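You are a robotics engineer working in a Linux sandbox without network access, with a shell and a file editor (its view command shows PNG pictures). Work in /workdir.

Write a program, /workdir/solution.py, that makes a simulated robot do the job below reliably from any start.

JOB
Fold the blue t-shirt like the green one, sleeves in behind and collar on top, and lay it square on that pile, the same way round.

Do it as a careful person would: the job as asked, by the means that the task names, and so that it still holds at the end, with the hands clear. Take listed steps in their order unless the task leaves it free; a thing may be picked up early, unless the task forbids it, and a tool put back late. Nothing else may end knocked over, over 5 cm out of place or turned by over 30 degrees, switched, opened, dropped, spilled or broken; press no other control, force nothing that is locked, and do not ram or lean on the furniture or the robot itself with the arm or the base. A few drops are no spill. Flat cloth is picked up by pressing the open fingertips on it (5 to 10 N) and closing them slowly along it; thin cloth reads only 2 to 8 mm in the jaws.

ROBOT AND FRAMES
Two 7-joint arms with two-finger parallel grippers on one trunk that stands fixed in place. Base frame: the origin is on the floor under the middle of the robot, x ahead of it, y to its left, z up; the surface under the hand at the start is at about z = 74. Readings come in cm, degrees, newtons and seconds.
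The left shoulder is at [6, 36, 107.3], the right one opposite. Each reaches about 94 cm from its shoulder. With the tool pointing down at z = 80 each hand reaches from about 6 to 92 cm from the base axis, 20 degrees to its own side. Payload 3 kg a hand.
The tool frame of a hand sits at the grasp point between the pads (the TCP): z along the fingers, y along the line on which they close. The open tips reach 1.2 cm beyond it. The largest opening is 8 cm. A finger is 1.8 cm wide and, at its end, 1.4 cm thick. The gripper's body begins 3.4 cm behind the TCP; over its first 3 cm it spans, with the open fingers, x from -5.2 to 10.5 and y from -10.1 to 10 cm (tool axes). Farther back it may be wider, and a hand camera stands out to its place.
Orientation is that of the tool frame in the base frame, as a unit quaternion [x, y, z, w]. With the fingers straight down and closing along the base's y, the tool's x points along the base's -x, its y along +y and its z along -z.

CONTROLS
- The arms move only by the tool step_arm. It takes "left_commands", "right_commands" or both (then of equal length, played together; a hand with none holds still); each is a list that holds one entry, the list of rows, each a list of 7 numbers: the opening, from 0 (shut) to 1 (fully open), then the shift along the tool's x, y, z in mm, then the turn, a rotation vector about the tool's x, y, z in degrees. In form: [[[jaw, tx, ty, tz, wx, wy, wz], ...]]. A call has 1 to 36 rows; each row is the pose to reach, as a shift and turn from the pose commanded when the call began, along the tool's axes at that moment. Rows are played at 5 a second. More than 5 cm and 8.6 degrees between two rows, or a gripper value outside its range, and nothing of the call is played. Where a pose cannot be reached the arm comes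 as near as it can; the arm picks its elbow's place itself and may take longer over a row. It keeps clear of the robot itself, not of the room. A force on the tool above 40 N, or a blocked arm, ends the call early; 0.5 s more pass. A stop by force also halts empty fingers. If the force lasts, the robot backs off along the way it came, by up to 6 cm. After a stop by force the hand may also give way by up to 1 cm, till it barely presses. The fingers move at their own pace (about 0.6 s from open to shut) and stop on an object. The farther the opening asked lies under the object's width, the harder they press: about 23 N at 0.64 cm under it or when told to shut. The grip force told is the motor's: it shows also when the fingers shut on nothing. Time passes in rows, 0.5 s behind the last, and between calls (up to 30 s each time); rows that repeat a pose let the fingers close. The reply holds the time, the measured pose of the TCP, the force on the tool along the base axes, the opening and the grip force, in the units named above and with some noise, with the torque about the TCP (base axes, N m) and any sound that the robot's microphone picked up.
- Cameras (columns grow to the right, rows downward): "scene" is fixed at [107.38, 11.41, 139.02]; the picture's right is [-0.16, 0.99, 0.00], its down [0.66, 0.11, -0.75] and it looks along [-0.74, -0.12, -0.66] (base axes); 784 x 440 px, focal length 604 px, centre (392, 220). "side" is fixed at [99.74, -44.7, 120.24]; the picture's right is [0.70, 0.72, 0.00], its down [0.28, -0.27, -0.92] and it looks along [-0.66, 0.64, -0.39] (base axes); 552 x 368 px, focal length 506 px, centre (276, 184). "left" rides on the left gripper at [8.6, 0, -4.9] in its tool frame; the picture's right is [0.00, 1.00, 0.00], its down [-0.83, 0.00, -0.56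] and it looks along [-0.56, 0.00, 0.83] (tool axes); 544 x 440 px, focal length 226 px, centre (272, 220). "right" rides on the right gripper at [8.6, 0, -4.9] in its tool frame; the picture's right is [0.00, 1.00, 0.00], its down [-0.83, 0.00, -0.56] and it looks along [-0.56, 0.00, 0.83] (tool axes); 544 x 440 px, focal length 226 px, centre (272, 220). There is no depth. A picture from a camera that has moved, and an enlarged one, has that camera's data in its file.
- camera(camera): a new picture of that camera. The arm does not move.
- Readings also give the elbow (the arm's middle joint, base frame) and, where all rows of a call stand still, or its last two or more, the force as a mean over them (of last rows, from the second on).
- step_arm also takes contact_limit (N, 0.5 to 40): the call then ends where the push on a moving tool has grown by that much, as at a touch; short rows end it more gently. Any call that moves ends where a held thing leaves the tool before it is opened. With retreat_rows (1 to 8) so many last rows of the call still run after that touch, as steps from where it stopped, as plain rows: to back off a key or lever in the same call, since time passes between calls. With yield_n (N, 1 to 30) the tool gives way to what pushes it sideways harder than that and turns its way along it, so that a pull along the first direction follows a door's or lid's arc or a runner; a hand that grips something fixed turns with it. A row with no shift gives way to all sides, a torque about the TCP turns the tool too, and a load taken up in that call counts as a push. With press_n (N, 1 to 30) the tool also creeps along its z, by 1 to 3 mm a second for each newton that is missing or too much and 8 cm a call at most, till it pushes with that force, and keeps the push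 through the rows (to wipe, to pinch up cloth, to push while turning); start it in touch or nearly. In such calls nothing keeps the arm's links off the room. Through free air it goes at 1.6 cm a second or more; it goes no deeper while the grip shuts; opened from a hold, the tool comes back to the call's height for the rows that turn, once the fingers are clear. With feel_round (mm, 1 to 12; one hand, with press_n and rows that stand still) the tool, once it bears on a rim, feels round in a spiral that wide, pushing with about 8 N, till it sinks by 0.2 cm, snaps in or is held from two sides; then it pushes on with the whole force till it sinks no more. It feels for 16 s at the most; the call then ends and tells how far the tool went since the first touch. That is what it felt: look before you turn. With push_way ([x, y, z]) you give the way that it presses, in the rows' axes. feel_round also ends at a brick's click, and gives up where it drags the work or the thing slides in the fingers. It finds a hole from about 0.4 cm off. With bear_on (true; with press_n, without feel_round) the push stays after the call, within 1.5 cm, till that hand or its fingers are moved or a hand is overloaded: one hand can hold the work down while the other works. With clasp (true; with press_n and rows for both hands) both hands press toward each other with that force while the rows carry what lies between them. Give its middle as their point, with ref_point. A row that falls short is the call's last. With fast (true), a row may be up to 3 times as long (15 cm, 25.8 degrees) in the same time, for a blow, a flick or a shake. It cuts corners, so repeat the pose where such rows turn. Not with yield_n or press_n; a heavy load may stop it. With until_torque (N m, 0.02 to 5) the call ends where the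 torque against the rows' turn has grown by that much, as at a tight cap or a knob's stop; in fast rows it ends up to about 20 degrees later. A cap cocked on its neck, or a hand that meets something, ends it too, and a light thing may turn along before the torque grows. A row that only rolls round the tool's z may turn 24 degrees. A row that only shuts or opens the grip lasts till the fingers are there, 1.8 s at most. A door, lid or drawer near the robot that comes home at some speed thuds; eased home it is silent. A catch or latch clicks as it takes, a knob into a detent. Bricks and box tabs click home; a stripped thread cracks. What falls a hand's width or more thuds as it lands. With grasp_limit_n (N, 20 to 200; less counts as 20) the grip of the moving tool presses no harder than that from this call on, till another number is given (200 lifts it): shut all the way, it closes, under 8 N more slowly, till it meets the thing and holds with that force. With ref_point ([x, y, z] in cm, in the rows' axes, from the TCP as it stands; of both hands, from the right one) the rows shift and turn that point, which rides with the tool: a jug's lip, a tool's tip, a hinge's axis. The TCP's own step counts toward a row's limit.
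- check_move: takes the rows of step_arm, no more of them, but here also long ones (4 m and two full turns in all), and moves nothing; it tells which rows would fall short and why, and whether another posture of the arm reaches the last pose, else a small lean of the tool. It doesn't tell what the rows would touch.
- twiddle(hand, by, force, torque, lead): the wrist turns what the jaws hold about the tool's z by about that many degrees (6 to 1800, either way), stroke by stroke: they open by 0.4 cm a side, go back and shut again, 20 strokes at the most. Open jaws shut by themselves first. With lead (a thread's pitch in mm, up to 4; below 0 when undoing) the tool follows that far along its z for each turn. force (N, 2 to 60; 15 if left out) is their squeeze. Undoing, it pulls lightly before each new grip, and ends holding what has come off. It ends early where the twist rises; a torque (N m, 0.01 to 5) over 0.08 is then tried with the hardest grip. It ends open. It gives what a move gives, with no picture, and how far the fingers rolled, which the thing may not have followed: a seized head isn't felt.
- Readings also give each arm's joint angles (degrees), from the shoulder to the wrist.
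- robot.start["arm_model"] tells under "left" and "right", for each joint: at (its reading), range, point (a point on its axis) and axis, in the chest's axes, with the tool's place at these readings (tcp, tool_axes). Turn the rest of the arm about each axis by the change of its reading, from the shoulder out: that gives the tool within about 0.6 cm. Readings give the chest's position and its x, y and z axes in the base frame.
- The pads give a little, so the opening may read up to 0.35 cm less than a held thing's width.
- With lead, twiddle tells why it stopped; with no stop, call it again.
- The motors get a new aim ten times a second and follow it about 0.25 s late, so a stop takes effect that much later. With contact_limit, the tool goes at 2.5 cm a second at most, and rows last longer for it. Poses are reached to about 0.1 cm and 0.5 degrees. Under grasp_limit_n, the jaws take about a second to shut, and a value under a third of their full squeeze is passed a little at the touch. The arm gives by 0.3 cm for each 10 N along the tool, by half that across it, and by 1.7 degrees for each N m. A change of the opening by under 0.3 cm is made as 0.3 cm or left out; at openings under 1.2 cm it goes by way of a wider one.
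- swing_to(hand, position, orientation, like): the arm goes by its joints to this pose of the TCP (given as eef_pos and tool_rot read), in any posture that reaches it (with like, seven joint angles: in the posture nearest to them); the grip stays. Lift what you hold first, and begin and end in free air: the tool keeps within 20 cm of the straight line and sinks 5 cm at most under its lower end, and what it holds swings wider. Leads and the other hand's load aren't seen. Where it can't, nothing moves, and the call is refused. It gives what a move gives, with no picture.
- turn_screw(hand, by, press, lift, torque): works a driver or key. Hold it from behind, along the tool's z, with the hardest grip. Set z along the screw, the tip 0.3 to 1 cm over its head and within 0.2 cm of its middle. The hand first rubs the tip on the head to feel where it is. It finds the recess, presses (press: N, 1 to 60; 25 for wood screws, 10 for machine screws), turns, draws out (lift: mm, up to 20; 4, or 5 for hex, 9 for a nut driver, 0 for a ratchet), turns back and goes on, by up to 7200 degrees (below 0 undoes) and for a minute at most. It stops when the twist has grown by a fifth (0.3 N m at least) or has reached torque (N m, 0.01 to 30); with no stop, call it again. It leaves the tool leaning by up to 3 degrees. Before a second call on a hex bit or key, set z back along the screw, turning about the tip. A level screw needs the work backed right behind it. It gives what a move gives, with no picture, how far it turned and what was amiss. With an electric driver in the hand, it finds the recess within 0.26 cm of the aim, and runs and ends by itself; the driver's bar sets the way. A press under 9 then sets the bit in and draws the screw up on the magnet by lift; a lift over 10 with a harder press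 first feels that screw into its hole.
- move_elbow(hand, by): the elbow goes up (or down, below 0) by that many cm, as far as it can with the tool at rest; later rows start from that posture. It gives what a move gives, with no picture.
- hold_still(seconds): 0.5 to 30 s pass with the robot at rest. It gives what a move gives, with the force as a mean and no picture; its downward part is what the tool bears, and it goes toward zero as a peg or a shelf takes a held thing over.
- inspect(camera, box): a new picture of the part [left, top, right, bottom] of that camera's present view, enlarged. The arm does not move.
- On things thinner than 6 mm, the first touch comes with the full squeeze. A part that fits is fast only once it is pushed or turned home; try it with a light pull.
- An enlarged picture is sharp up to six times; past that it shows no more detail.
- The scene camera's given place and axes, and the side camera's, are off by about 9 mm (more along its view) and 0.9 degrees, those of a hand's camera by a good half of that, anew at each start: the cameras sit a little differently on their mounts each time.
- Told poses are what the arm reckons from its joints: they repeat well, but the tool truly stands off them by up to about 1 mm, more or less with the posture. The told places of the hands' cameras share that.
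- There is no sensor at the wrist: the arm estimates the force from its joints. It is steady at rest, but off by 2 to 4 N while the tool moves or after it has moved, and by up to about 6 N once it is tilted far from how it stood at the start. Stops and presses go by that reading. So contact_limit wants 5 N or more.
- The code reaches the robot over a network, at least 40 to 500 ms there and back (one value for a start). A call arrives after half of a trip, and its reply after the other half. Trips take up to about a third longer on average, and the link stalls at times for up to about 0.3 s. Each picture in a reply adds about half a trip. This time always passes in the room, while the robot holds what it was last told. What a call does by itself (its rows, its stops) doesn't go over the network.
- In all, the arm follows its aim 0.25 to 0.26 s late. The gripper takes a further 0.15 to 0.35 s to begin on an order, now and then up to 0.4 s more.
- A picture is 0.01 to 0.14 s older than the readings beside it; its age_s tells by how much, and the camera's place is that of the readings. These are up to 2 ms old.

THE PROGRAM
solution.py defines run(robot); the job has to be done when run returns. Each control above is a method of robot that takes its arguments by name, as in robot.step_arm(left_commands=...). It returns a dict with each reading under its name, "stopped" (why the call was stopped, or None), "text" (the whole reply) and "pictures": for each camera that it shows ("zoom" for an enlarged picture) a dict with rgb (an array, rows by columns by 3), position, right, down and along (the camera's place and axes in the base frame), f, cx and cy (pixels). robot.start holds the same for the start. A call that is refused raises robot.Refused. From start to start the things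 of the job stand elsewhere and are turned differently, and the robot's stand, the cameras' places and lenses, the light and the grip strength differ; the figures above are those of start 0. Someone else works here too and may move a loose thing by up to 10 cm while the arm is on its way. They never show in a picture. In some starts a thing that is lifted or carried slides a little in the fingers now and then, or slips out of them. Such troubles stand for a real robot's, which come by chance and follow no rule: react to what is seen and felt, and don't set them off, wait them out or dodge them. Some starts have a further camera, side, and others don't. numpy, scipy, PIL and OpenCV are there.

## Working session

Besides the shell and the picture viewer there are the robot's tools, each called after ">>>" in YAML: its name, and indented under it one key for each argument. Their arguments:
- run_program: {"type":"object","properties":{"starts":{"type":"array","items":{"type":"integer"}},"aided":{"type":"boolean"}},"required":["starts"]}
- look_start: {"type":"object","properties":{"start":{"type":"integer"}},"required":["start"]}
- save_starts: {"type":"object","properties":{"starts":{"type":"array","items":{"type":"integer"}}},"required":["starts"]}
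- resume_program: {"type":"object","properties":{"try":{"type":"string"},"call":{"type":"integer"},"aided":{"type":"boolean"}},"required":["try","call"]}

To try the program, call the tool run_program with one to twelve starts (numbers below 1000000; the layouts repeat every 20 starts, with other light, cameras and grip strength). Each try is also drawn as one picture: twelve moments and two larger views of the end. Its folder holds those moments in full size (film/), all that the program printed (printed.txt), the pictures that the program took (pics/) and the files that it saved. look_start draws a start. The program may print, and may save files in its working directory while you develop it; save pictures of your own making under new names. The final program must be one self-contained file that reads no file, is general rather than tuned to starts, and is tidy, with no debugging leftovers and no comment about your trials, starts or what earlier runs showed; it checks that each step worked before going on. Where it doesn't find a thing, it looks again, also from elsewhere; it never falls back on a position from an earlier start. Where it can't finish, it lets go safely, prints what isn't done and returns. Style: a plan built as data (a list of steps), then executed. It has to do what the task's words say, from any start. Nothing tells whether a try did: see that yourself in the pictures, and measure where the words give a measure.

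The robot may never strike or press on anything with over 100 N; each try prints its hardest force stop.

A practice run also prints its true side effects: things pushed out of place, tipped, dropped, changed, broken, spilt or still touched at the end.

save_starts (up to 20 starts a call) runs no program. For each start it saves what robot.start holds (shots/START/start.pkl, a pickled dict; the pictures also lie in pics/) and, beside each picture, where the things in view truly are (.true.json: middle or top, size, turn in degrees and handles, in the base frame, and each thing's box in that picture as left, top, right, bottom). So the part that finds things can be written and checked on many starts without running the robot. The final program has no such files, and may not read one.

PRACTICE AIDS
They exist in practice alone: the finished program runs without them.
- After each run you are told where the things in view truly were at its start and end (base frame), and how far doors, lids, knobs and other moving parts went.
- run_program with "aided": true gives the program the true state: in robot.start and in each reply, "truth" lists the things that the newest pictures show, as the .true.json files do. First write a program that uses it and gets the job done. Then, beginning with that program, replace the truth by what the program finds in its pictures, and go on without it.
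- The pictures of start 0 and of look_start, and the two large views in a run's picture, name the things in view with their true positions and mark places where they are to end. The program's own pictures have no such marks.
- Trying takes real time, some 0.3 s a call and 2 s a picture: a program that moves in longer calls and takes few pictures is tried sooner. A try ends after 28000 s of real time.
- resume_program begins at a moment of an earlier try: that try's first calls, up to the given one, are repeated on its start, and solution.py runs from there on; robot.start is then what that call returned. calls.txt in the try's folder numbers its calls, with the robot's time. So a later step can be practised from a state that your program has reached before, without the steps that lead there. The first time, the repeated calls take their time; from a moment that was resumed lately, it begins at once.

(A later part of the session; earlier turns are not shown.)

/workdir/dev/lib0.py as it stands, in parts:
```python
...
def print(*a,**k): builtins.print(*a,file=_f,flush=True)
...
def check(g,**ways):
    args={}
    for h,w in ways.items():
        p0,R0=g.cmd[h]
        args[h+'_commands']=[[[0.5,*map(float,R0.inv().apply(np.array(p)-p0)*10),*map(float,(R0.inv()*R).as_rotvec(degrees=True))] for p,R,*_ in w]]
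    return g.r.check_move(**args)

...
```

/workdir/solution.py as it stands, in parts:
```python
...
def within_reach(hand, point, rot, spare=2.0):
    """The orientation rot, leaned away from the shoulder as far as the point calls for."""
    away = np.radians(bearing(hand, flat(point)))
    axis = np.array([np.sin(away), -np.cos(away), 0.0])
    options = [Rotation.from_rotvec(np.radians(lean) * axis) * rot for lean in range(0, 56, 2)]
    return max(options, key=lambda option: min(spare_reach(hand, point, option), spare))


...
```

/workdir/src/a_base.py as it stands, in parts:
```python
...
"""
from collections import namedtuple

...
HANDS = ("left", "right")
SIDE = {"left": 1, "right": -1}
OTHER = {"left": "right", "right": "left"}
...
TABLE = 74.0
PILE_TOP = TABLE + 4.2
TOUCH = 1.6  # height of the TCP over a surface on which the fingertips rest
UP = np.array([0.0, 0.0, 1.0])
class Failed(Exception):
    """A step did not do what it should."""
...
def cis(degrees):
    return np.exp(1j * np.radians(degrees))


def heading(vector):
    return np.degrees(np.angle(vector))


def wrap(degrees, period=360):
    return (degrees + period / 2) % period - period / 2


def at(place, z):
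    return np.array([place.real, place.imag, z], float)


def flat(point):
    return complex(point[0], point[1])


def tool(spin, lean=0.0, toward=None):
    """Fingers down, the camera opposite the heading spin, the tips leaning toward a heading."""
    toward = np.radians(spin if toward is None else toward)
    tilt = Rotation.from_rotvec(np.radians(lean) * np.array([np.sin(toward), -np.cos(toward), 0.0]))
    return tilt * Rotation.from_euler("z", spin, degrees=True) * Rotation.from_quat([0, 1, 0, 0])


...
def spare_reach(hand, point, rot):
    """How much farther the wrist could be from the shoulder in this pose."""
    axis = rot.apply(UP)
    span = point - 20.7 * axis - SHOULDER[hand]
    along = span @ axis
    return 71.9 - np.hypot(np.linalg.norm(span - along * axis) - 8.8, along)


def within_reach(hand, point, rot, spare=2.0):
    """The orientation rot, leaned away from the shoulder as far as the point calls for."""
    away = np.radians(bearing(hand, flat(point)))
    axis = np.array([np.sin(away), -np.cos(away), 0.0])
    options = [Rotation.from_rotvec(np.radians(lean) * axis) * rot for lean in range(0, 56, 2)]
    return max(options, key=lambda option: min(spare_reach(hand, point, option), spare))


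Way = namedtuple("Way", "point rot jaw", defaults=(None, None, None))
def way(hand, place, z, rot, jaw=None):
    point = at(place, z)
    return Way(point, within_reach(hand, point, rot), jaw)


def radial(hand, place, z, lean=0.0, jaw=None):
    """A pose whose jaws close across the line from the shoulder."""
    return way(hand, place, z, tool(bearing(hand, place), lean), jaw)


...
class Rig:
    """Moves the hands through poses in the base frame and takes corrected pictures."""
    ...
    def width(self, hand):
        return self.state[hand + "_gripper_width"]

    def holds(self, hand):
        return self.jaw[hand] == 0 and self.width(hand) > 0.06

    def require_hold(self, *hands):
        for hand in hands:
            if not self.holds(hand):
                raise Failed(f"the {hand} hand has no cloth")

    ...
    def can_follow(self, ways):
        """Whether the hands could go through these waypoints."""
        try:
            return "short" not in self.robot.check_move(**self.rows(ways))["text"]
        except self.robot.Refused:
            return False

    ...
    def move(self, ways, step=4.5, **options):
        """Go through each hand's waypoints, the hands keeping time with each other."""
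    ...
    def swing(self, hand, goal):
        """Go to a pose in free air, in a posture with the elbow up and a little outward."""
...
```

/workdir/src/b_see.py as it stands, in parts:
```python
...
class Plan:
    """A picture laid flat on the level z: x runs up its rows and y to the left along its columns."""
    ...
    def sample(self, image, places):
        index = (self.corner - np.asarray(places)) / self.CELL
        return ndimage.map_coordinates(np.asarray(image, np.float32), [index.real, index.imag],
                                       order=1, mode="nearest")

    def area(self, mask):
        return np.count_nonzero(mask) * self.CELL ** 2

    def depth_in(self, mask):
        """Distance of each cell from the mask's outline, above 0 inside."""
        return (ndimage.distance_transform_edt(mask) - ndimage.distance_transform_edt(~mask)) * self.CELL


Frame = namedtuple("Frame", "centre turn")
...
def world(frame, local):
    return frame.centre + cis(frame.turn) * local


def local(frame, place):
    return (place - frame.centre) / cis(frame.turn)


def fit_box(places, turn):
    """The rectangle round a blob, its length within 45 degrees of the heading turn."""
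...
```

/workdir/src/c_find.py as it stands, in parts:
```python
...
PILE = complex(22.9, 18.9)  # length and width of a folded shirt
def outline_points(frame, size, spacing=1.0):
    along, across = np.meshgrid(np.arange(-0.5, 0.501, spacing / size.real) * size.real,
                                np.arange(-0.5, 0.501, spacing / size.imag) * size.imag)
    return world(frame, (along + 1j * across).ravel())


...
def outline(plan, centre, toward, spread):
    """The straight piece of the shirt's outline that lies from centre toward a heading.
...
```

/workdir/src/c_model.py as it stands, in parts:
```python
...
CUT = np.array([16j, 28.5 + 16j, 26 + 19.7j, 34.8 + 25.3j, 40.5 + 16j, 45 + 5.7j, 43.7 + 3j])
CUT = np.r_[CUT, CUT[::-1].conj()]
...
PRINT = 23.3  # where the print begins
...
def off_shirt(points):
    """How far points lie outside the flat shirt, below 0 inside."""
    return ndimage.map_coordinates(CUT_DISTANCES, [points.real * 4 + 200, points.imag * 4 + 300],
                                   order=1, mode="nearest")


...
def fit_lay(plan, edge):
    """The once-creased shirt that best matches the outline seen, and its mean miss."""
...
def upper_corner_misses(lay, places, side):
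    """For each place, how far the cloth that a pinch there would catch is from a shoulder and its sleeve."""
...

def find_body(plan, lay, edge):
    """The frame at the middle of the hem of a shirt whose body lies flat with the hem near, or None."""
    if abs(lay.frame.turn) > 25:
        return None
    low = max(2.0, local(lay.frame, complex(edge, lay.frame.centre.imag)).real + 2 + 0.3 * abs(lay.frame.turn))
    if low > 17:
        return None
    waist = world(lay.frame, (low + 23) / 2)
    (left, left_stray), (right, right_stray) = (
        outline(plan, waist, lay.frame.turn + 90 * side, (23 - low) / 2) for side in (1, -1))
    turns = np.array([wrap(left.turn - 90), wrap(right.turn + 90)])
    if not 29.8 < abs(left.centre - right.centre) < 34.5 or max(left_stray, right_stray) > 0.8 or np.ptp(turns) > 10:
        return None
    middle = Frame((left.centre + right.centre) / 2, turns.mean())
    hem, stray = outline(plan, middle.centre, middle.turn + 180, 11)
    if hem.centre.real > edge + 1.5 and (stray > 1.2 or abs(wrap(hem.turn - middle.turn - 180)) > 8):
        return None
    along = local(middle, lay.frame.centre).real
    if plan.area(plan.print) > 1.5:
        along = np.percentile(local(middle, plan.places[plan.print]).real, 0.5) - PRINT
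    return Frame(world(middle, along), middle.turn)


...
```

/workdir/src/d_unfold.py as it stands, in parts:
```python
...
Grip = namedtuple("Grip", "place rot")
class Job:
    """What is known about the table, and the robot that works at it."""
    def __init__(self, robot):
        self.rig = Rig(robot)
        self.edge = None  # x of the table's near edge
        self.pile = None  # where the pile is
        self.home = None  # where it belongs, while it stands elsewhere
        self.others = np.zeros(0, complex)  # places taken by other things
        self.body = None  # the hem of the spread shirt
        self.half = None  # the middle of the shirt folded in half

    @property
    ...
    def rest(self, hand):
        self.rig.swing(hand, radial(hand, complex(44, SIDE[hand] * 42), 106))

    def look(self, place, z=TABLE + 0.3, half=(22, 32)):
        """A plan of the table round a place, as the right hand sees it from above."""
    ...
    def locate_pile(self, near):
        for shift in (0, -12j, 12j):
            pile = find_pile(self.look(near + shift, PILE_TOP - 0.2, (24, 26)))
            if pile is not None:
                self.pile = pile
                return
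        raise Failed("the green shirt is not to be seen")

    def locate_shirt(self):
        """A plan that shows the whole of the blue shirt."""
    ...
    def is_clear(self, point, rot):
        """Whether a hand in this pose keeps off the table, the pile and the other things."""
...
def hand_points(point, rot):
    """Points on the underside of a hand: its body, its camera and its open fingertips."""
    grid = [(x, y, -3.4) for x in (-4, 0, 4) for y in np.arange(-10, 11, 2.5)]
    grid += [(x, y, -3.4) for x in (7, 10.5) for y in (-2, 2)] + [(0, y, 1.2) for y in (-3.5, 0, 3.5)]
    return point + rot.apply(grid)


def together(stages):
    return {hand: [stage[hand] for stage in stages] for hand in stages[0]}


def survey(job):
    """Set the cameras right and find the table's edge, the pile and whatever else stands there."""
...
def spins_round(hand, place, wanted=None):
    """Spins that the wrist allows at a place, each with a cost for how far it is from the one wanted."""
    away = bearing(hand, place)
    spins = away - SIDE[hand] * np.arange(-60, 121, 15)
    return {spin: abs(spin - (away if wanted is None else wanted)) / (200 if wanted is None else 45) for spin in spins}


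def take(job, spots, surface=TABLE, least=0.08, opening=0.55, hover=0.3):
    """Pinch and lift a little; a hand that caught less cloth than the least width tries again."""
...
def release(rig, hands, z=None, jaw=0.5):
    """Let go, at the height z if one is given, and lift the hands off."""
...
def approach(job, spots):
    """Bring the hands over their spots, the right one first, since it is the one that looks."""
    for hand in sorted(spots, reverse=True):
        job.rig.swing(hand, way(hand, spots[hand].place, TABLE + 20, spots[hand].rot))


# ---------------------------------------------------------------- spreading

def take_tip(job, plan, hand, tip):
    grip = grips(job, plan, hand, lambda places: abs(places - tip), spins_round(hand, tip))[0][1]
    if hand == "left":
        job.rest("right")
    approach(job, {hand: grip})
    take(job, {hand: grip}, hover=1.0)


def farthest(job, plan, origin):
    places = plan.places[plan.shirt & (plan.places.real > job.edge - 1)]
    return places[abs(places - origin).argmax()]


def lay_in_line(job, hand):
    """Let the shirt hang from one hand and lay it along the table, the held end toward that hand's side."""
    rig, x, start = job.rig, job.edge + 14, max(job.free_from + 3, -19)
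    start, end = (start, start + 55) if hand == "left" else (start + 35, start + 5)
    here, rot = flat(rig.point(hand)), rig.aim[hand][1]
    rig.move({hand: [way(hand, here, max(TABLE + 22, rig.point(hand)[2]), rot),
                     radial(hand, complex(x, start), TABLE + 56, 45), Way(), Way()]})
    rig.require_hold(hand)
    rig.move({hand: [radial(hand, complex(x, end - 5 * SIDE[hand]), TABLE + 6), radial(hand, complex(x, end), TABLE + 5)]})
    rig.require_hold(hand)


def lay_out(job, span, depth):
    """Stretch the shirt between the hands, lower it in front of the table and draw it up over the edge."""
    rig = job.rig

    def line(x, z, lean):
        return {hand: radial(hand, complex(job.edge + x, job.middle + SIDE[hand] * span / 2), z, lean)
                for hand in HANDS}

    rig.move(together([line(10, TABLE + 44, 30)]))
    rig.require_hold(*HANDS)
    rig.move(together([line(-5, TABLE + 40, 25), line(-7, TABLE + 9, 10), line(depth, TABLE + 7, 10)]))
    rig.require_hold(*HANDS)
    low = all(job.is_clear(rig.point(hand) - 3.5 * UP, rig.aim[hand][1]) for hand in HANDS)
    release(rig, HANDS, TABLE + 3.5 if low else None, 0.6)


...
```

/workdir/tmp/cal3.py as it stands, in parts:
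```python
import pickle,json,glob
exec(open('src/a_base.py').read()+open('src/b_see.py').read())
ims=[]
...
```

```bash
cd /workdir; cp -r src src_031; python - <<'E'
import re
p='src/c_model.py'; s=open(p).read()
s=s[:s.index('def find_body')]+'''def find_sides(plan, waist, spread):
    """The frame midway between the straight sides of a flat body, seen from a frame at its waist, or None."""
    (left, left_stray), (right, right_stray) = (
        outline(plan, waist.centre, waist.turn + 90 * side, spread) for side in (1, -1))
    turns = wrap(np.array([left.turn - 90, right.turn + 90]) - waist.turn)
    if not 28.5 < abs(left.centre - right.centre) < 34.5 or max(left_stray, right_stray) > 0.9 or np.ptp(turns) > 12:
        return None
    return Frame((left.centre + right.centre) / 2, waist.turn + turns.mean())


def find_hem(plan, edge, turn):
    """The frame at the middle of the hem of a spread shirt whose collar lies about toward the heading turn, or None."""
    places = plan.places[plan.shirt & (plan.places.real > edge)]
    if plan.area(plan.shirt) < 900:
        return None
    along = (places / cis(turn)).real
    for depth in (13, 10, 16):
        middle = find_sides(plan, Frame(places[abs(along - along.min() - depth) < 1].mean(), turn), 5.5)
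        if middle is not None:
            hem = outline(plan, middle.centre, middle.turn + 180, 10)[0]
            return Frame(hem.centre, middle.turn) if abs(wrap(hem.turn - middle.turn - 180)) < 20 else None
    return None


def find_body(plan, edge, turn):
    """The frame at the middle of the hem of a flat shirt that shows its print, told by the print's tip, or None."""
    if plan.area(plan.print) < 20:
        return None
    spots = plan.places[plan.print]
    middle = Frame(spots.mean(), turn)
    for _ in range(2):
        tip = np.percentile(local(middle, spots).real, 0.5)
        spread = 7.0 if turn else np.clip((world(middle, tip).real - edge - 1) / 2, 2.5, 7)
        middle = find_sides(plan, Frame(world(middle, tip + 1.5 - spread), middle.turn), spread)
        if middle is None:
            return None
    spots = local(middle, spots)
    if abs(spots.imag.mean()) > 2.2:
        return None
    return Frame(world(middle, np.percentile(spots.real, 0.5) - PRINT), middle.turn)


def find_half(plan, turn):
    """The frame at the middle of the cross fold of a shirt that is folded in half, or None."""
    if plan.area(plan.print) < 25:
        return None
    fold, stray = outline(plan, plan.places[plan.print].mean(), turn + 180, 12)
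    frame = Frame(fold.centre, turn + wrap(fold.turn - 180 - turn))
    length = np.percentile(local(frame, plan.places[plan.shirt]).real, 99.9)
    if stray > 1.0 or abs(frame.turn - turn) > 20 or abs(length - PILE.real) > 2.5:
        return None
    return frame


def fold_faults(plan, pile):
    """In what ways the folded shirt differs from the pile that it lies on."""
    if plan.area(plan.print) < 25:
        return ["its front does not show"]
    places = plan.places[plan.shirt]
    box = fit_box(places, pile.turn)
    on_pile, on_box = local(pile, places), local(box.frame, places)
    edges = np.r_[np.percentile(on_pile.real, [0.3, 99.7]), np.percentile(on_pile.imag, [0.3, 99.7])]
    outside = np.maximum(abs(on_box.real) - box.length / 2, abs(on_box.imag) - box.width / 2)
    measures = {"it is turned": abs(box.frame.turn - pile.turn) / 7,
                "its edges are off": abs(abs(edges) - np.repeat([PILE.real, PILE.imag], 2) / 2).max() / 2.4,
                "its size is off": abs(np.diff(edges)[::2] - [PILE.real, PILE.imag]).max() / 2.4,
                "something sticks out": np.percentile(outside, 99.9) / 1.8,
                "its front is off the middle": abs(local(box.frame, plan.places[plan.print]).imag.mean()) / 1.8}
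    return [fault for fault, share in measures.items() if share > 1]
'''
open(p,'w').write(s)
p='src/a_base.py'; s=open(p).read()
s=s.replace("for lean in range(0, 56, 2)]","for lean in range(0, 72, 2)]")
open(p,'w').write(s)

p='src/c_find.py'; s=open(p).read()
s=s.rstrip('\n')+'''


def sharpest_corner(plan, edge, avoid):
    """The most pointed place of the shirt's outline, away from the places to avoid."""
    filled = cv2.GaussianBlur(plan.shirt.astype(np.float32), (0, 0), 4 / plan.CELL)
    usable = plan.shirt & (plan.places.real > edge + 1)
    for place in avoid:
        filled += abs(plan.places - place) < 9
    return plan.places[usable][filled[usable].argmin()]
'''
open(p,'w').write(s)

p='src/d_unfold.py'; s=open(p).read()
s=s.replace('''        self.body = None  # the hem of the spread shirt
        self.half = None  # the middle of the shirt folded in half
''','''        self.plan = None  # the latest view of the shirt
        self.collar = 0  # where its collar points: 0 away from the robot, -180 toward it
        self.shirt = None  # how it lies, as the latest check found it
''')
s=s[:s.index('def take_tip')]+'''def take_tip(job, plan, hand, tip):
    grip = grips(job, plan, hand, lambda places: abs(places - tip), spins_round(hand, tip))[0][1]
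    if hand == "left":
        job.rest("right")
    approach(job, {hand: grip})
    take(job, {hand: grip}, hover=1.0)


def farthest(job, plan, origin):
    places = plan.places[plan.shirt & (plan.places.real > job.edge - 1)]
    return places[abs(places - origin).argmax()]


def lay_in_line(job, hand):
    """Let the shirt hang from one hand and lay it along the table, the held end toward that hand's side."""
    rig, x, start = job.rig, job.edge + 14, max(job.free_from + 3, -19)
    start, end = (start, start + 55) if hand == "left" else (start + 28, start + 12)
    here, rot = flat(rig.point(hand)), rig.aim[hand][1]
    rig.move({hand: [way(hand, here, max(TABLE + 22, rig.point(hand)[2]), rot),
                     radial(hand, complex(x, start), TABLE + 56, 45), Way(), Way()]})
    rig.require_hold(hand)
    rig.move({hand: [radial(hand, complex(x, end - 5 * SIDE[hand]), TABLE + 6),
                     radial(hand, complex(x, end), TABLE + 5)]})
    rig.require_hold(hand)


def take_single_corner(job, plan, tip, avoid):
    """Pinch a tip with the left hand; where two parts of the shirt come with it, try another corner."""
    for tries_left in (2, 1, 0):
        take_tip(job, plan, "left", tip)
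        if job.rig.width("left") < TWO_PARTS or not tries_left:
            return
        release(job.rig, ["left"], TABLE + 3)
        avoid = avoid + [tip]
        plan = job.locate_shirt()
        tip = sharpest_corner(plan, job.edge, avoid)


def hang_between(job, span, x, z, lean, across=False):
    """Poses of both hands, span apart and x beyond the table's edge; across turns their jaws across that line."""
    places = {hand: complex(job.edge + x, job.middle + SIDE[hand] * span / 2) for hand in HANDS}
    return {hand: way(hand, place, z, tool(-90 * SIDE[hand], lean, 0)) if across else radial(hand, place, z, lean)
            for hand, place in places.items()}


def draw_over_edge(job, span, depth, across=False):
    """Lower the stretched shirt in front of the table and draw it up over the edge: its near face comes to lie up."""
    rig = job.rig
    path = [(10, TABLE + 46, 30), (-5, TABLE + 42, 25), (-7, TABLE + 9, 10), (depth, TABLE + 7, 10)]
    stages = [hang_between(job, span, *stage, across) for stage in path]
    rig.move(together(stages[:1]))
    rig.require_hold(*HANDS)
    rig.move(together(stages[1:]))
    rig.require_hold(*HANDS)
    low = all(job.is_clear(rig.point(hand) - 3.5 * UP, rig.aim[hand][1]) for hand in HANDS)
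    release(rig, HANDS, TABLE + 3.5 if low else None, 0.6)


def lay_toward_robot(job, span):
    """Touch the stretched shirt down at the back of the table and lay it forward: its far face comes to lie up."""
    rig, back = job.rig, min(35, 88 - job.edge)
    path = [(14, TABLE + 47, 30), (back, TABLE + 47, 45), (back, TABLE + 47, 45),
            (back - 3, TABLE + 42, 45), (back - 23, TABLE + 22, 20), (back - 42, TABLE + 4, 0)]
    stages = [hang_between(job, span, *stage, across=True) for stage in path]
    rig.move(together(stages[:3]), step=3.5)
    rig.require_hold(*HANDS)
    rig.move(together(stages[3:]), step=3)
    release(rig, HANDS, jaw=0.6)


def draw_out(job):
    """Lay the shirt in a line by one end after the other until its ends are opposite corners; lay it out by these."""
    rig, plan = job.rig, job.plan
    take_tip(job, plan, "left", farthest(job, plan, plan.places[plan.shirt].mean()))
    for enough in (43, 42, 41, 40, 40, 40):
        lay_in_line(job, "left")
        held = flat(rig.point("left"))
        plan = job.look(held - 36j, half=(22, 32))
        tip = farthest(job, plan, held)
        if abs(tip - held) > enough:
            take_tip(job, plan, "right", tip)
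            draw_over_edge(job, abs(flat(rig.point("right")) - held), 31)
            return
        release(rig, ["left"])
        take_single_corner(job, plan, tip, [held])
    raise Failed("the shirt stays tangled")


def upper_grips(job, plan, lay):
    """Where to pinch both shoulders or sleeves."""
    places, corners = plan.places[plan.depth_in(plan.shirt) > 2][::5], {}

    def miss(places, side):
        crowding = np.clip(24 - abs(places - corners[-side]), 0, None) if -side in corners else 0
        return upper_corner_misses(lay, places, side) + crowding

    for side in sorted((1, -1), key=lambda side: -np.count_nonzero(miss(places, side) < 3)):
        corners[side] = places[miss(places, side).argmin()]
    sides = dict(zip(HANDS, sorted(corners, key=lambda side: -corners[side].imag)))
    slant = wrap(heading(corners[sides["left"]] - corners[sides["right"]]) - 90)
    options = {}
    for hand, side in sides.items():
        spins = spins_round(hand, corners[side], np.clip(slant - 12 * SIDE[hand], -60, 60))
        options[hand] = grips(job, plan, hand, lambda places, side=side: miss(places, side), spins)
    pairs = sorted(((a + b, left, right) for a, left in options["left"] for b, right in options["right"]),
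                   key=lambda pair: pair[0])
    for cost, left, right in pairs:
        bodies = [hand_points(at(grip.place, 0), grip.rot) for grip in (left, right)]
        apart = np.linalg.norm(bodies[0][:, None] - bodies[1], axis=2).min() > 5 and abs(left.place - right.place) > 20
        if apart and cost < 17:
            return {"left": left, "right": right}
    raise Failed("an upper corner is covered")


def lay_by_shoulders(job):
    """Lay the shirt out by its upper corners, so that its lower half lies flat with the hem near."""
    lay = job.shirt
    spots = upper_grips(job, job.plan, lay)
    layers = [np.ravel(lay.layers(np.array([grip.place]))) for grip in spots.values()]
    left, right = (points[off_shirt(points) < 0.6] for points in layers)
    approach(job, spots)
    take(job, spots)
    draw_over_edge(job, abs(left[:, None] - right).min(), min(33, 87 - job.edge))
    job.collar = 0


def cross_ways(frame, along, z, half_span=13.4):
    """Poses of both hands on a line across a shirt, their jaws closing along the shirt."""
    line = Frame(world(frame, along), wrap(frame.turn, 180))
    return {hand: way(hand, world(line, 1j * half_span * SIDE[hand]), z, tool(line.turn - 90 * SIDE[hand], 5))
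            for hand in HANDS}


def lay_by_hem(job):
    """Let the shirt hang from its hem, so that sleeves and collar fall out, and lay it down with the print up."""
    plan, hem, spots = job.plan, job.shirt, {}
    print_up = np.count_nonzero(local(hem, plan.places[plan.print]).real < 27) > 8
    for hand, pose in cross_ways(hem, 3.4, TABLE, 14).items():
        spin = wrap(hem.turn, 180) - 90 * SIDE[hand]
        spots[hand] = grips(job, plan, hand, lambda places, goal=flat(pose.point): abs(places - goal),
                            {spin + turn * SIDE[hand]: turn / 15 for turn in (0, 20, 40)})[0][1]
    span = abs(spots["left"].place - spots["right"].place)
    approach(job, spots)
    take(job, spots)
    if print_up == (job.collar == 0):
        lay_toward_robot(job, span)
        job.collar = 0
    else:
        draw_over_edge(job, span, min(35, 87 - job.edge), across=True)
        job.collar = -180


def see_shirt(job):
    job.plan = job.locate_shirt()


def see_corners(job):
    see_shirt(job)
    job.shirt, miss = fit_lay(job.plan, job.edge)
    if miss > 1.3:
        raise Failed("the shirt does not lie flat enough to tell its corners")


def see_hem(job):
    see_shirt(job)
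    job.shirt = find_hem(job.plan, job.edge, job.collar)
    if job.shirt is None:
        raise Failed("the shirt's lower half does not lie flat")


def see_body(job):
    see_shirt(job)
    job.shirt = find_body(job.plan, job.edge, job.collar)
    if job.shirt is None:
        raise Failed("the shirt does not lie flat with its print up")
'''
s=s.replace('''# ---------------------------------------------------------------- spreading

''','''# ---------------------------------------------------------------- spreading

TWO_PARTS = 0.57  # jaws that read more than this hold more than the shirt's front and back


''')
open(p,'w').write(s)
E
cat > src/f_fold.py <<'E'


# ---------------------------------------------------------------- folding

HALF = 22.0  # from the hem to the cross fold
TUCK = 7.8  # from the shirt's middle to the line at which a side is turned under
TUCK_GRIPS = {"left": -9.1, "right": 7.4}  # where the hands hold that line, from its middle toward the collar


def arc(start, length, bend, share=1.0):
    """Where a pile comes to that is pushed to its left along an arc."""
    turns = start.turn + 90 + bend * share * np.linspace(0.05, 0.95, 10)
    return Frame(start.centre + length * share * cis(turns).mean(), start.turn + bend * share)


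def tuck_ways(frame, across, z, lean):
    """Poses of both hands on a line along a folded shirt; the nearer hand leans, to keep the arms apart."""
    near = (1 + SIDE["left"] * cis(frame.turn).real) / 2
    rots = {"left": tool(frame.turn, lean * near), "right": tool(frame.turn + 180, lean * (1 - near))}
    return {hand: way(hand, world(frame, complex(TUCK_GRIPS[hand], across)), z, rots[hand]) for hand in HANDS}


def working_place(pile):
    """The shortest push, as length and bend, after which both hands reach across the pile."""
    for length in np.arange(0, 40.0):
        bend = np.clip(-3 - pile.turn, -2.2 * length, 2.2 * length)
        frame = arc(pile, length, bend)
        corner = at(world(frame, complex(TUCK_GRIPS["left"], -TUCK)), PILE_TOP + 3)
        if spare_reach("left", corner, tool(frame.turn, 30)) > 0:
            break
    return length, bend


def parking_place(job):
    """Where the shirt, folded in half, waits beside the place that the pile will be brought to."""
    y = arc(job.pile, *working_place(job.pile)).centre.imag + 31
    for depth in (14.5, 13, 11.5):
        park = Frame(complex(job.edge + depth, y), job.collar)
        if job.is_clear(*tuck_ways(park, -TUCK, TABLE + TOUCH, 0)["left"][:2]):
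            break
    return park


def fold_in_half(job):
    """Lift the spread shirt by its middle and lay it down collar up, the lower half beneath."""
    rig, body, park = job.rig, job.shirt, parking_place(job)
    fold = Frame(world(park, -PILE.real / 2), park.turn)
    spots = {hand: Grip(flat(pose.point), pose.rot) for hand, pose in cross_ways(body, HALF, TABLE + TOUCH).items()}
    approach(job, spots)
    take(job, spots, least=0.22)
    rig.move(together([cross_ways(body, HALF, TABLE + 30)] + [cross_ways(fold, 20, TABLE + 28)] * 3), step=3)
    rig.require_hold(*HANDS)
    rig.move(together([cross_ways(fold, 20, TABLE + 22), cross_ways(fold, 2, TABLE + 3.5),
                       cross_ways(fold, 0, TABLE + 2.7)]), step=2.5)
    release(rig, HANDS, jaw=0.4)
    job.shirt = park


def see_half(job):
    plan = job.look(job.shirt.centre + (6 if job.collar else 0), TABLE + 0.7, (22, 30))
    fold = find_half(plan, job.collar)
    if fold is None:
        raise Failed("the shirt is not folded in half neatly")
    job.shirt = Frame(world(fold, PILE.real / 2), fold.turn)


def push_pile(job, length, bend):
    """Slide the pile along an arc with the open fingertips of the right hand against its side."""
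    rig, start, side = job.rig, job.pile, np.sign(length)
    lean = 20 if side > 0 else 28
    touch = PILE.imag / 2 + 0.9 * np.cos(np.radians(lean)) + 1.2 * np.sin(np.radians(lean))

    def pose(share, gap, z):
        frame = arc(start, length, bend, share)
        return Way(at(world(frame, -1j * side * (touch + gap)), z),
                   tool(frame.turn + 90, lean, frame.turn + 90 * side), 1.0)

    low = TABLE + 1.7
    rig.swing("right", pose(0, 3.5, TABLE + 18))
    rig.move({"right": [pose(0, 3.5, TABLE + 10)]})
    rig.move({"right": [pose(0, 3.5, low)]}, step=1.2, contact_limit=10)
    rig.move({"right": [pose(share, 0, low) for share in np.linspace(0, 1, 5)]}, step=1.5)
    rig.move({"right": [pose(1, 3, low + 0.5), pose(1, 4, TABLE + 18)]})
    job.pile = arc(start, length, bend)


def fetch_pile(job):
    """Bring the pile to where both hands reach over it."""
    job.locate_pile(job.pile.centre)
    length, bend = working_place(job.pile)
    if length >= 3:
        job.home = job.home or job.pile
        push_pile(job, length, bend)


def see_both(job):
    see_half(job)
    job.locate_pile(job.pile.centre)
    if working_place(job.pile)[0] >= 3:
        raise Failed("the pile is not within reach of both hands")


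def take_tuck_line(job):
    """Pinch the half-folded shirt through all its layers along the line at which its right side turns under."""
    rig, shirt = job.rig, job.shirt
    far = "left" if job.collar else "right"
    near = OTHER[far]
    above = tuck_ways(shirt, -TUCK, TABLE + 14, 25)
    rig.swing(near, radial(near, complex(44, SIDE[near] * 42), 106))
    rig.swing(far, Way(at(complex(68, flat(above[far].point).imag + SIDE[far] * 12), TABLE + 26), tool(-170 * SIDE[far])))
    rig.swing(near, way(near, flat(above[near].point) - 9 + 12j * SIDE[near], TABLE + 26, above[near].rot))
    rig.move({far: [above[far]]})
    for lean in (25, 31, 37):
        low = tuck_ways(shirt, -TUCK, TABLE + TOUCH, lean)
        if rig.can_follow(together([tuck_ways(shirt, -TUCK, TABLE + 9, lean), low])):
            break
    take(job, {hand: Grip(flat(pose.point), pose.rot) for hand, pose in low.items()}, least=0.52, opening=0.6)


def lay_on_pile(job):
    """Lift the shirt by its right side and lay it on the pile to and fro, so that both sides end beneath it."""
    rig, shirt = job.rig, job.shirt
    pile = Frame(world(job.pile, 0.4), job.pile.turn)
    take_tuck_line(job)
    start, end = world(shirt, -1j * TUCK), world(pile, -5j)
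    frames = [Frame(start + (end - start) * share, shirt.turn + (pile.turn - shirt.turn) * share)
              for share in np.linspace(0, 1, 9)]
    for high, low in ((35, 30), (45, 30), (45, 40), (55, 40), (65, 45)):
        carry = [tuck_ways(shirt, -TUCK + 3, TABLE + 22, low)]
        carry += [tuck_ways(frame, 0, PILE_TOP + 35, high) for frame in frames]
        lay = [tuck_ways(pile, across, PILE_TOP + height, high if height > 20 else low)
               for across, height in ((-5, 31), (12, 17), (2, 12), (-5.2, 5.5), (-7.2, 3.8))]
        if rig.can_follow(together(carry + lay)):
            break
    rig.move(together(carry + carry[-1:] * 4), step=3)
    rig.require_hold(*HANDS)
    rig.move(together(lay), step=2)
    release(rig, HANDS, jaw=0.4)
    rig.move({"left": [way("left", world(pile, -22 + 20j), TABLE + 26, tool(pile.turn, 25))]})


def see_neat(job):
    faults = fold_faults(job.look(job.pile.centre + 3, PILE_TOP + 1.5, (20, 22)), job.pile)
    if faults:
        raise Failed("the shirt does not lie neatly on the pile: " + ", ".join(faults))


def return_pile(job):
    """Slide the pile back to where it stood."""
    def miss(push):
        end = arc(job.pile, *push)
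        return abs(end.centre - job.home.centre) ** 2 + (wrap(end.turn - job.home.turn) / 6) ** 2

    if job.home is not None:
        length, bend = optimize.minimize(miss, [0, 0], method="Powell").x
        if abs(length) > 1.5:
            push_pile(job, length, np.clip(bend, -3 * abs(length), 3 * abs(length)))


def see_home(job):
    """Check that the pile is back, by the shirt that now tops it."""
    plan = job.look(job.pile.centre, PILE_TOP + 1.5, (24, 26))
    if plan.area(plan.shirt) < 250:
        raise Failed("the folded shirt is not to be seen")
    job.pile = fit_box(plan.places[plan.shirt], job.pile.turn).frame
    if job.home and (abs(job.pile.centre - job.home.centre) > 3.8 or abs(job.pile.turn - job.home.turn) > 20):
        raise Failed("the pile is not back in its place")


# ---------------------------------------------------------------- setbacks

def let_go(job):
    """Lay down on the table whatever the hands hold, and take them clear."""
    rig = job.rig
    nearer_first = sorted(HANDS, key=lambda hand: rig.point(hand)[0])
    keeper = next((hand for hand in nearer_first[::-1] if rig.holds(hand)), None)
    for hand in nearer_first:
        if hand != keeper:
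            point, rot = rig.aim[hand]
            aside = way(hand, flat(point) - 6 + 8j * SIDE[hand], max(point[2] + 4, TABLE + 20), rot)
            with suppress(Failed):
                rig.move({hand: [Way(jaw=0.6), Way(point + 4 * UP), aside]})
            job.rest(hand)
    if keeper is not None:
        with suppress(Failed):
            lay_in_line(job, keeper)
        release(rig, [keeper])
        job.rest(keeper)


def clear_pile(job):
    """Take the blue shirt off the pile, if it lies there, and put the pile back."""
    top = outline_points(job.pile, PILE - 5 - 5j)
    for _ in range(2):
        plan = job.look(job.pile.centre, PILE_TOP + 1, (24, 26))
        depth = plan.sample(plan.depth_in(plan.shirt), top)
        if depth.max() < 0.5:
            break
        place = top[np.argmax(np.minimum(depth, 3) + 0.05 * top.real)]
        spots = {"right": Grip(place, radial("right", place, PILE_TOP + TOUCH).rot)}
        approach(job, spots)
        take(job, spots, PILE_TOP, hover=2.0)
        let_go(job)
    job.locate_pile(job.pile.centre)
    return_pile(job)
    job.home = None


# ---------------------------------------------------------------- the plan

Step = namedtuple("Step", "name action check")

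STEPS = [
    Step("look over the table", survey, see_shirt),
    Step("draw the shirt out by two opposite corners", draw_out, see_corners),
    Step("lay it out by its shoulders", lay_by_shoulders, see_hem),
    Step("lay it out by its hem with the print up", lay_by_hem, see_body),
    Step("fold it in half", fold_in_half, see_half),
    Step("bring the pile within reach of both hands", fetch_pile, see_both),
    Step("lay the shirt on the pile with the sleeves behind", lay_on_pile, see_neat),
    Step("put the pile back", return_pile, see_home),
]
SETBACKS = 12
LAST_RESTART = 1500  # seconds on the robot's clock


def fall_back(job, index, repeated):
    """The step to go on with after a failure: the same once more if its start still holds, else the unfolding."""
    if index in (0, len(STEPS) - 1):
        return None if index in repeated else index
    if index > 1 and index not in repeated:
        with suppress(Failed):
            STEPS[index - 1].check(job)
            return index
    if job.rig.state["clock"] > LAST_RESTART:
        return None
    repeated.clear()
    clear_pile(job)
    see_shirt(job)
    return 1


def run(robot):
    job, index, repeated, setbacks = Job(robot), 0, set(), 0
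    while index is not None and index < len(STEPS):
        step = STEPS[index]
        try:
            step.action(job)
            step.check(job)
            index += 1
        except Failed as failure:
            setbacks, failed, index = setbacks + 1, index, None
            with suppress(Failed):
                let_go(job)
                if setbacks <= SETBACKS:
                    index = fall_back(job, failed, repeated)
                    repeated.add(index if index == failed else None)
            if index is None:
                print(f"Not done: {step.name} ({failure}).")
                with suppress(Failed):
                    return_pile(job)
    with suppress(Failed):
        job.rest("right")
E
sed -i 's/^from collections import namedtuple/from collections import namedtuple\nfrom contextlib import suppress/' src/a_base.py
cat > dev/hook.py <<'E'

# ---- development hooks
import builtins, pickle, time, traceback, sys
_f=open('log.txt','w'); _t0=time.time(); _n=[0]; _calls=[0]
def log(*a): builtins.print(f'[{time.time()-_t0:5.0f}]',*a,file=_f,flush=True)
np.set_printoptions(precision=1,suppress=True,legacy='1.25')
def _r(v):
    if isinstance(v,tuple): return '('+' '.join(_r(x) for x in v)+')'
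    if isinstance(v,(complex,float)): return str(np.round(v,1 if abs(v)>3 else 2))
    return str(v)
def _who():
    f=sys._getframe(2); names=[]
    while f is not None and len(names)<3:
        n=f.f_code.co_name
        if n not in ('play','move','call','_call','_picture','_tip','picture','<lambda>','_w'): names.append(n)
        f=f.f_back
    return '<'.join(names)
_ocall=Rig.call
LIMIT=6000
def _call(self,name,**a):
    if time.time()-_t0>LIMIT: raise RuntimeError("wall limit")
    _ocall(self,name,**a)
    L=self.state
    log(f"{L['clock']:.0f}s",name[:5],_who(),*[f"{h[0]}:{np.round(L[h+'_eef_pos'],1).tolist()}F{np.round(L[h+'_force']).astype(int).tolist()}w{L[h+'_gripper_width']:.2f}q{np.round(L[h+'_joint angles']).astype(int).tolist()}".replace(' ','') for h in HANDS if h+'_commands' in a or a.get('hand')==h], L['stopped'] or '', *[l[:160] for l in L['text'].split('\n') if ':' not in l[:45] and 'joints allow' not in l])
Rig.call=_call
def _finit(self,*a):
    Exception.__init__(self,*a); log('FAILED',_who(),*a)
Failed.__init__=_finit
_ocorr=Rig.corrected
def _picture(self,hand,picture):
    p=_ocorr(self,hand,picture); _n[0]+=1; name=f'p{_n[0]:03d}'
    pickle.dump(p,open(name+'.pkl','wb')); log('PIC',name,_who())
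    return p
Rig.corrected=_picture
_oplan=Plan.__init__
def _plan(self,*a,**k):
    _oplan(self,*a,**k); cv2.imwrite(f'plan{_n[0]:03d}.png',self.rgb[:,:,::-1]); log('PLAN',_n[0],a[1:],k)
Plan.__init__=_plan
def _px(plan,p): q=(plan.corner-p)/plan.CELL; return (int(q.imag),int(q.real))
def _mark(plan,tag,res):
    im=np.ascontiguousarray(plan.rgb[:,:,::-1])
    if tag=='fit_lay':
        lay=res[0]
        pts=np.concatenate([np.linspace(a,b,30) for a,b in zip(CUT,np.roll(CUT,-1))])
        for m,p in zip(pts,lay.place(pts)):
            cv2.circle(im,_px(plan,p),0,(0,0,255) if local(lay.crease,world(lay.frame,m)).real>0 else (0,255,255),-1)
    elif isinstance(res,Frame):
        for a,b in ((-16j,16j),(0,22),(22-16j,22+16j)): cv2.line(im,_px(plan,world(res,a)),_px(plan,world(res,b)),(0,255,255),1)
    cv2.putText(im,tag+' '+(f'{res[1]:.2f}' if tag=='fit_lay' else _r(res)),(3,32),0,0.4,(0,0,0))
    cv2.imwrite(f'see{_n[0]:03d}.png',im)
def _wrap(name,mark=False):
    f=globals()[name]
    def _w(*a,**k):
        r=f(*a,**k); log('SEE',name,_r(r))
        if mark: _mark(a[0],name,r)
        return r
    globals()[name]=_w
for _name in ('fit_lay','find_hem','find_body','find_half','fold_faults'): _wrap(_name,True)
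for _name in ('find_pile','parking_place','fall_back','find_edge','sharpest_corner'): _wrap(_name)
_ofar=farthest
def farthest(job,plan,origin):
    r=_ofar(job,plan,origin); log('LINE',round(abs(r-origin),1)); return r
_ogrips=grips
def grips(job,plan,hand,*a,**k):
    r=_ogrips(job,plan,hand,*a,**k); c,g=r[0]
    d=flat(g.rot.apply([0,1,0]))
    for name in (f'plan{_n[0]:03d}.png',f'see{_n[0]:03d}.png'):
        import os
        if os.path.exists(name):
            im=cv2.imread(name); cv2.line(im,_px(plan,g.place-2.8*d),_px(plan,g.place+2.8*d),(0,0,255),2); cv2.imwrite(name,im)
    log('GRIP',hand,round(c,1),np.round(g.place,1),round(heading(d)-90)); return r
_ofollow=Rig.can_follow
def _follow(self,ways):
    r=_ofollow(self,ways); log('FOLLOW',r); return r
Rig.can_follow=_follow
def _step(s):
    def _w(job): log('STEP',s.name); s.action(job)
    return s._replace(action=_w)
STEPS[:]=[_step(s) for s in STEPS]
_orun=run
def run(robot):
    try: _orun(robot)
    except Exception: log(traceback.format_exc())
    log('END')
E
cat > tmp/t5.py <<'E'
import sys,glob,pickle,re,numpy as np
exec(''.join(open(f).read() for f in sorted(glob.glob('/workdir/src/[a-f]_*.py'))))
def plan_of(run,n):
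    for l in open(f'/workdir/runs/{run}/log.txt'):
        m=re.search(rf'PLAN {n} (.*) (\{{.*\}})',l)
        if m: return Plan(pickle.load(open(f'/workdir/runs/{run}/p{n:03d}.pkl','rb')),*eval(m.group(1)),**eval(m.group(2)))
if __name__=='__main__':
  for s,ns in {0:[7,9,11],2:[7,9],3:[7,12],4:[7,13],5:[9],6:[7,13],9:[9],10:[8,9],12:[8],19:[7,11]}.items():
    for n in ns:
        p=plan_of(f'031_start{s}',n); e=56 if s in(3,10) else 51
        h=find_hem(p,e,0); print(s,n,round(p.area(p.shirt)),h and (np.round(h.centre,1),round(h.turn,1)), h and np.count_nonzero(local(h, p.places[p.print]).real < 27))
  for r,n,pile in (('031_start5',13,Frame(66.26-16.8j,-1)),('031_start12',13,Frame(71.38-22.3j,-1))):
    p=plan_of(r,n); p=Plan(p.picture,pile.centre,PILE_TOP+1.5,(20,22)); print(fold_faults(p,pile),fit_box(p.places[p.shirt],0))
E
python tmp/t5.py
```

```text
0 7 1093 (np.complex128(57.3+1.3j), np.float64(-3.8)) 0
0 9 955 (np.complex128(59.5-5.3j), np.float64(5.8)) 146
0 11 684 None None
2 7 1163 (np.complex128(53.4+4.1j), np.float64(-9.2)) 0
2 9 1022 (np.complex128(57.6-2.9j), np.float64(7.3)) 181
3 7 1106 (np.complex128(57.3+2.4j), np.float64(-5.8)) 0
3 12 1065 (np.complex128(57.8-1.1j), np.float64(1.3)) 0
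4 7 1172 (np.complex128(53.1+10.8j), np.float64(-10.8)) 0
4 13 1130 (np.complex128(55+9.4j), np.float64(-1.4)) 1
5 9 1096 (np.complex128(53.2+15.9j), np.float64(-1.8)) 54
6 7 1022 (np.complex128(53+4.4j), np.float64(-4.1)) 0
6 13 1092 (np.complex128(56.3+2.1j), np.float64(-2.3)) 0
9 9 1091 (np.complex128(56.4-2.6j), np.float64(-4.4)) 0
10 8 1106 (np.complex128(55.3+1.9j), np.float64(8.2)) 302
10 9 756 None None
12 8 1107 (np.complex128(52.9+3j), np.float64(6.4)) 176
19 7 1111 (np.complex128(58-0.1j), np.float64(1.7)) 0
19 11 1276 None None
[] Box(frame=Frame(centre=np.complex128(65.52668586456012-18.013718813726626j), turn=np.float64(-7.0)), length=np.float64(20.16488365484331), width=np.float64(18.8019868636052))
[] Box(frame=Frame(centre=np.complex128(69.67999999999999-22.200000000000003j), turn=np.float64(0.0)), length=np.float64(20.638297872340434), width=np.float64(18.93617021276596))
```

```bash
cd /workdir; python - <<'E'
p='src/d_unfold.py'; s=open(p).read()
s=s.replace("{spin + turn * SIDE[hand]: turn / 15 for turn in (0, 20, 40)})","{spin + turn * SIDE[hand]: turn / 25 for turn in range(0, 81, 20)})")
open(p,'w').write(s)
E
cat > dev/dry.py <<'E'

def at(place, z): return np.array([place.real, place.imag, max(z,TABLE+11)], float)
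def _pinch(self, spots, surface=TABLE, *a):
    self.move({hand: [Way(at(place, surface + 12), rot, 0.0)] for hand, (place, rot) in spots.items()})
Rig.pinch=_pinch; Rig.require_hold=lambda *a:None; Rig.width=lambda self,h:0.7
def release(rig,hands,z=None,jaw=0.5): rig.move({h:[Way(rig.point(h)+5*UP,within_reach(h,rig.point(h)+5*UP,rig.aim[h][1]),jaw)] for h in hands})
Job.is_clear=lambda *a:True
def run(robot):
  try:
    job=Job(robot); survey(job); log('MIDDLE',job.middle)
    def attempt(name,f):
        log('TRY',name)
        try: f()
        except Failed:
            for h in HANDS:
                with suppress(Failed): job.rest(h)
    def hem():
        spots={h:Grip(flat(p.point),p.rot) for h,p in cross_ways(Frame(complex(job.edge+5,job.middle),0),3.4,TABLE+2,14).items()}
        approach(job,spots); take(job,spots)
    attempt('toward',lambda:(hem(),lay_toward_robot(job,28)))
    attempt('edge',lambda:(hem(),draw_over_edge(job,28,min(35,87-job.edge),True)))
    job.pile0=job.pile
    for collar,x in ((-180,86),(0,42)):
        job.pile=job.pile0; job.collar=collar; job.shirt=Frame(complex(x,job.middle),collar+3)
        job.rest('left'); job.rest('right')
        attempt('half',lambda:fold_in_half(job))
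        job.pile=arc(job.pile,*working_place(job.pile)); job.shirt=parking_place(job)
        job.look(job.pile.centre)
        attempt('pile',lambda:lay_on_pile(job))
  except Exception: log(traceback.format_exc())
E
cat src/[a-f]_*.py dev/hook.py dev/dry.py > solution.py
```

```text
(no output)
```

>>> run_program:
  starts: [0,3,5,9]
  aided: true

```text
start 0: the program ran to its end; ended at 183 s after 75 calls; force stops 0; side effects: none; picture: runs/032_start0/film.png
truly, at the start (base frame, cm): blue t-shirt middle [68.2, 2.8, 76.6], its own corners (two of the hem, then the upper outer ends) [[70.1, 2.5, 74.1], [65.6, 7.4, 74.1], [62.8, 10.6, 74.5], [76.1, -3.2, 74.1]], the middle of its top edge [66.0, 14.0, 74.1], 24% lying open; folded green t-shirt middle [67.4, -37.0, 77.1], turned -96.0 degrees; folded grey t-shirt middle [68.4, -37.3, 75.0], turned -99.0 degrees
truly, at the end (base frame, cm): blue t-shirt middle [68.2, 2.8, 76.6], its own corners (two of the hem, then the upper outer ends) [[70.1, 2.5, 74.1], [65.6, 7.4, 74.1], [62.8, 10.6, 74.5], [76.1, -3.2, 74.1]], the middle of its top edge [66.0, 14.0, 74.1], 24% lying open; folded green t-shirt middle [67.4, -37.0, 77.1], turned -96.0 degrees; folded grey t-shirt middle [68.4, -37.3, 75.0], turned -99.0 degrees; wooden peg middle [90.0, -27.5, 74.8], turned -10.0 degrees

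start 3: the program ran to its end; ended at 165 s after 78 calls; force stops 0; side effects: none; picture: runs/032_start3/film.png
truly, at the start (base frame, cm): blue t-shirt middle [69.4, 1.3, 76.6], its own corners (two of the hem, then the upper outer ends) [[71.2, 0.8, 74.1], [67.5, 6.3, 74.1], [65.1, 9.8, 74.5], [76.4, -5.6, 74.1]], the middle of its top edge [68.7, 12.8, 74.1], 24% lying open; tub middle [90.0, 35.5, 76.5], turned -90.0 degrees; folded green t-shirt middle [73.4, -36.4, 77.1], turned -82.0 degrees; folded grey t-shirt middle [74.6, -35.4, 75.0], turned -85.0 degrees
truly, at the end (base frame, cm): blue t-shirt middle [69.4, 1.3, 76.6], its own corners (two of the hem, then the upper outer ends) [[71.2, 0.8, 74.1], [67.5, 6.3, 74.1], [65.1, 9.8, 74.5], [76.4, -5.6, 74.1]], the middle of its top edge [68.7, 12.8, 74.1], 24% lying open; folded green t-shirt middle [73.4, -36.4, 77.1], turned -82.0 degrees; folded grey t-shirt middle [74.6, -35.4, 75.0], turned -85.0 degrees; wooden peg middle [95.0, -37.5, 74.8], turned -10.0 degrees

start 5: the program ran to its end; ended at 177 s after 73 calls; force stops 0; side effects: none; picture: runs/032_start5/film.png
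truly, at the start (base frame, cm): blue t-shirt middle [68.2, 16.9, 76.6], its own corners (two of the hem, then the upper outer ends) [[70.1, 16.7, 74.1], [65.3, 21.4, 74.1], [62.3, 24.4, 74.5], [76.5, 11.5, 74.1]], the middle of its top edge [65.2, 28.0, 74.1], 24% lying open; folded green t-shirt middle [66.4, -16.7, 77.1], turned -92.0 degrees; folded grey t-shirt middle [67.4, -16.6, 75.0], turned -94.0 degrees
truly, at the end (base frame, cm): blue t-shirt middle [68.2, 16.9, 76.6], its own corners (two of the hem, then the upper outer ends) [[70.1, 16.7, 74.1], [65.3, 21.4, 74.1], [62.3, 24.4, 74.5], [76.5, 11.5, 74.1]], the middle of its top edge [65.2, 28.0, 74.1], 24% lying open; folded green t-shirt middle [66.4, -16.7, 77.1], turned -92.0 degrees; folded grey t-shirt middle [67.4, -16.6, 75.0], turned -94.0 degrees; wooden peg middle [90.0, -22.5, 74.8], turned -10.0 degrees

start 9: the program ran to its end; ended at 162 s after 77 calls; force stops 0; side effects: none; picture: runs/032_start9/film.png
truly, at the start (base frame, cm): blue t-shirt middle [71.2, -7.7, 76.6], its own corners (two of the hem, then the upper outer ends) [[72.6, -9.0, 74.1], [71.7, -2.4, 74.1], [71.1, 1.8, 74.5], [74.5, -17.1, 74.1]], the middle of its top edge [75.7, 2.9, 74.1], 24% lying open; folded green t-shirt middle [68.8, -48.3, 77.1], turned -106.0 degrees; folded grey t-shirt middle [69.8, -48.2, 75.0], turned -109.0 degrees; tub middle [85.0, 30.5, 76.5], turned -90.0 degrees
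truly, at the end (base frame, cm): blue t-shirt middle [71.2, -7.7, 76.6], its own corners (two of the hem, then the upper outer ends) [[72.6, -9.0, 74.1], [71.7, -2.4, 74.1], [71.1, 1.8, 74.5], [74.5, -17.1, 74.1]], the middle of its top edge [75.7, 2.9, 74.1], 24% lying open; wooden peg middle [90.0, -42.5, 74.8], turned -10.0 degrees; folded green t-shirt middle [68.8, -48.3, 77.1], turned -106.0 degrees; folded grey t-shirt middle [69.8, -48.2, 75.0], turned -109.0 degrees
```

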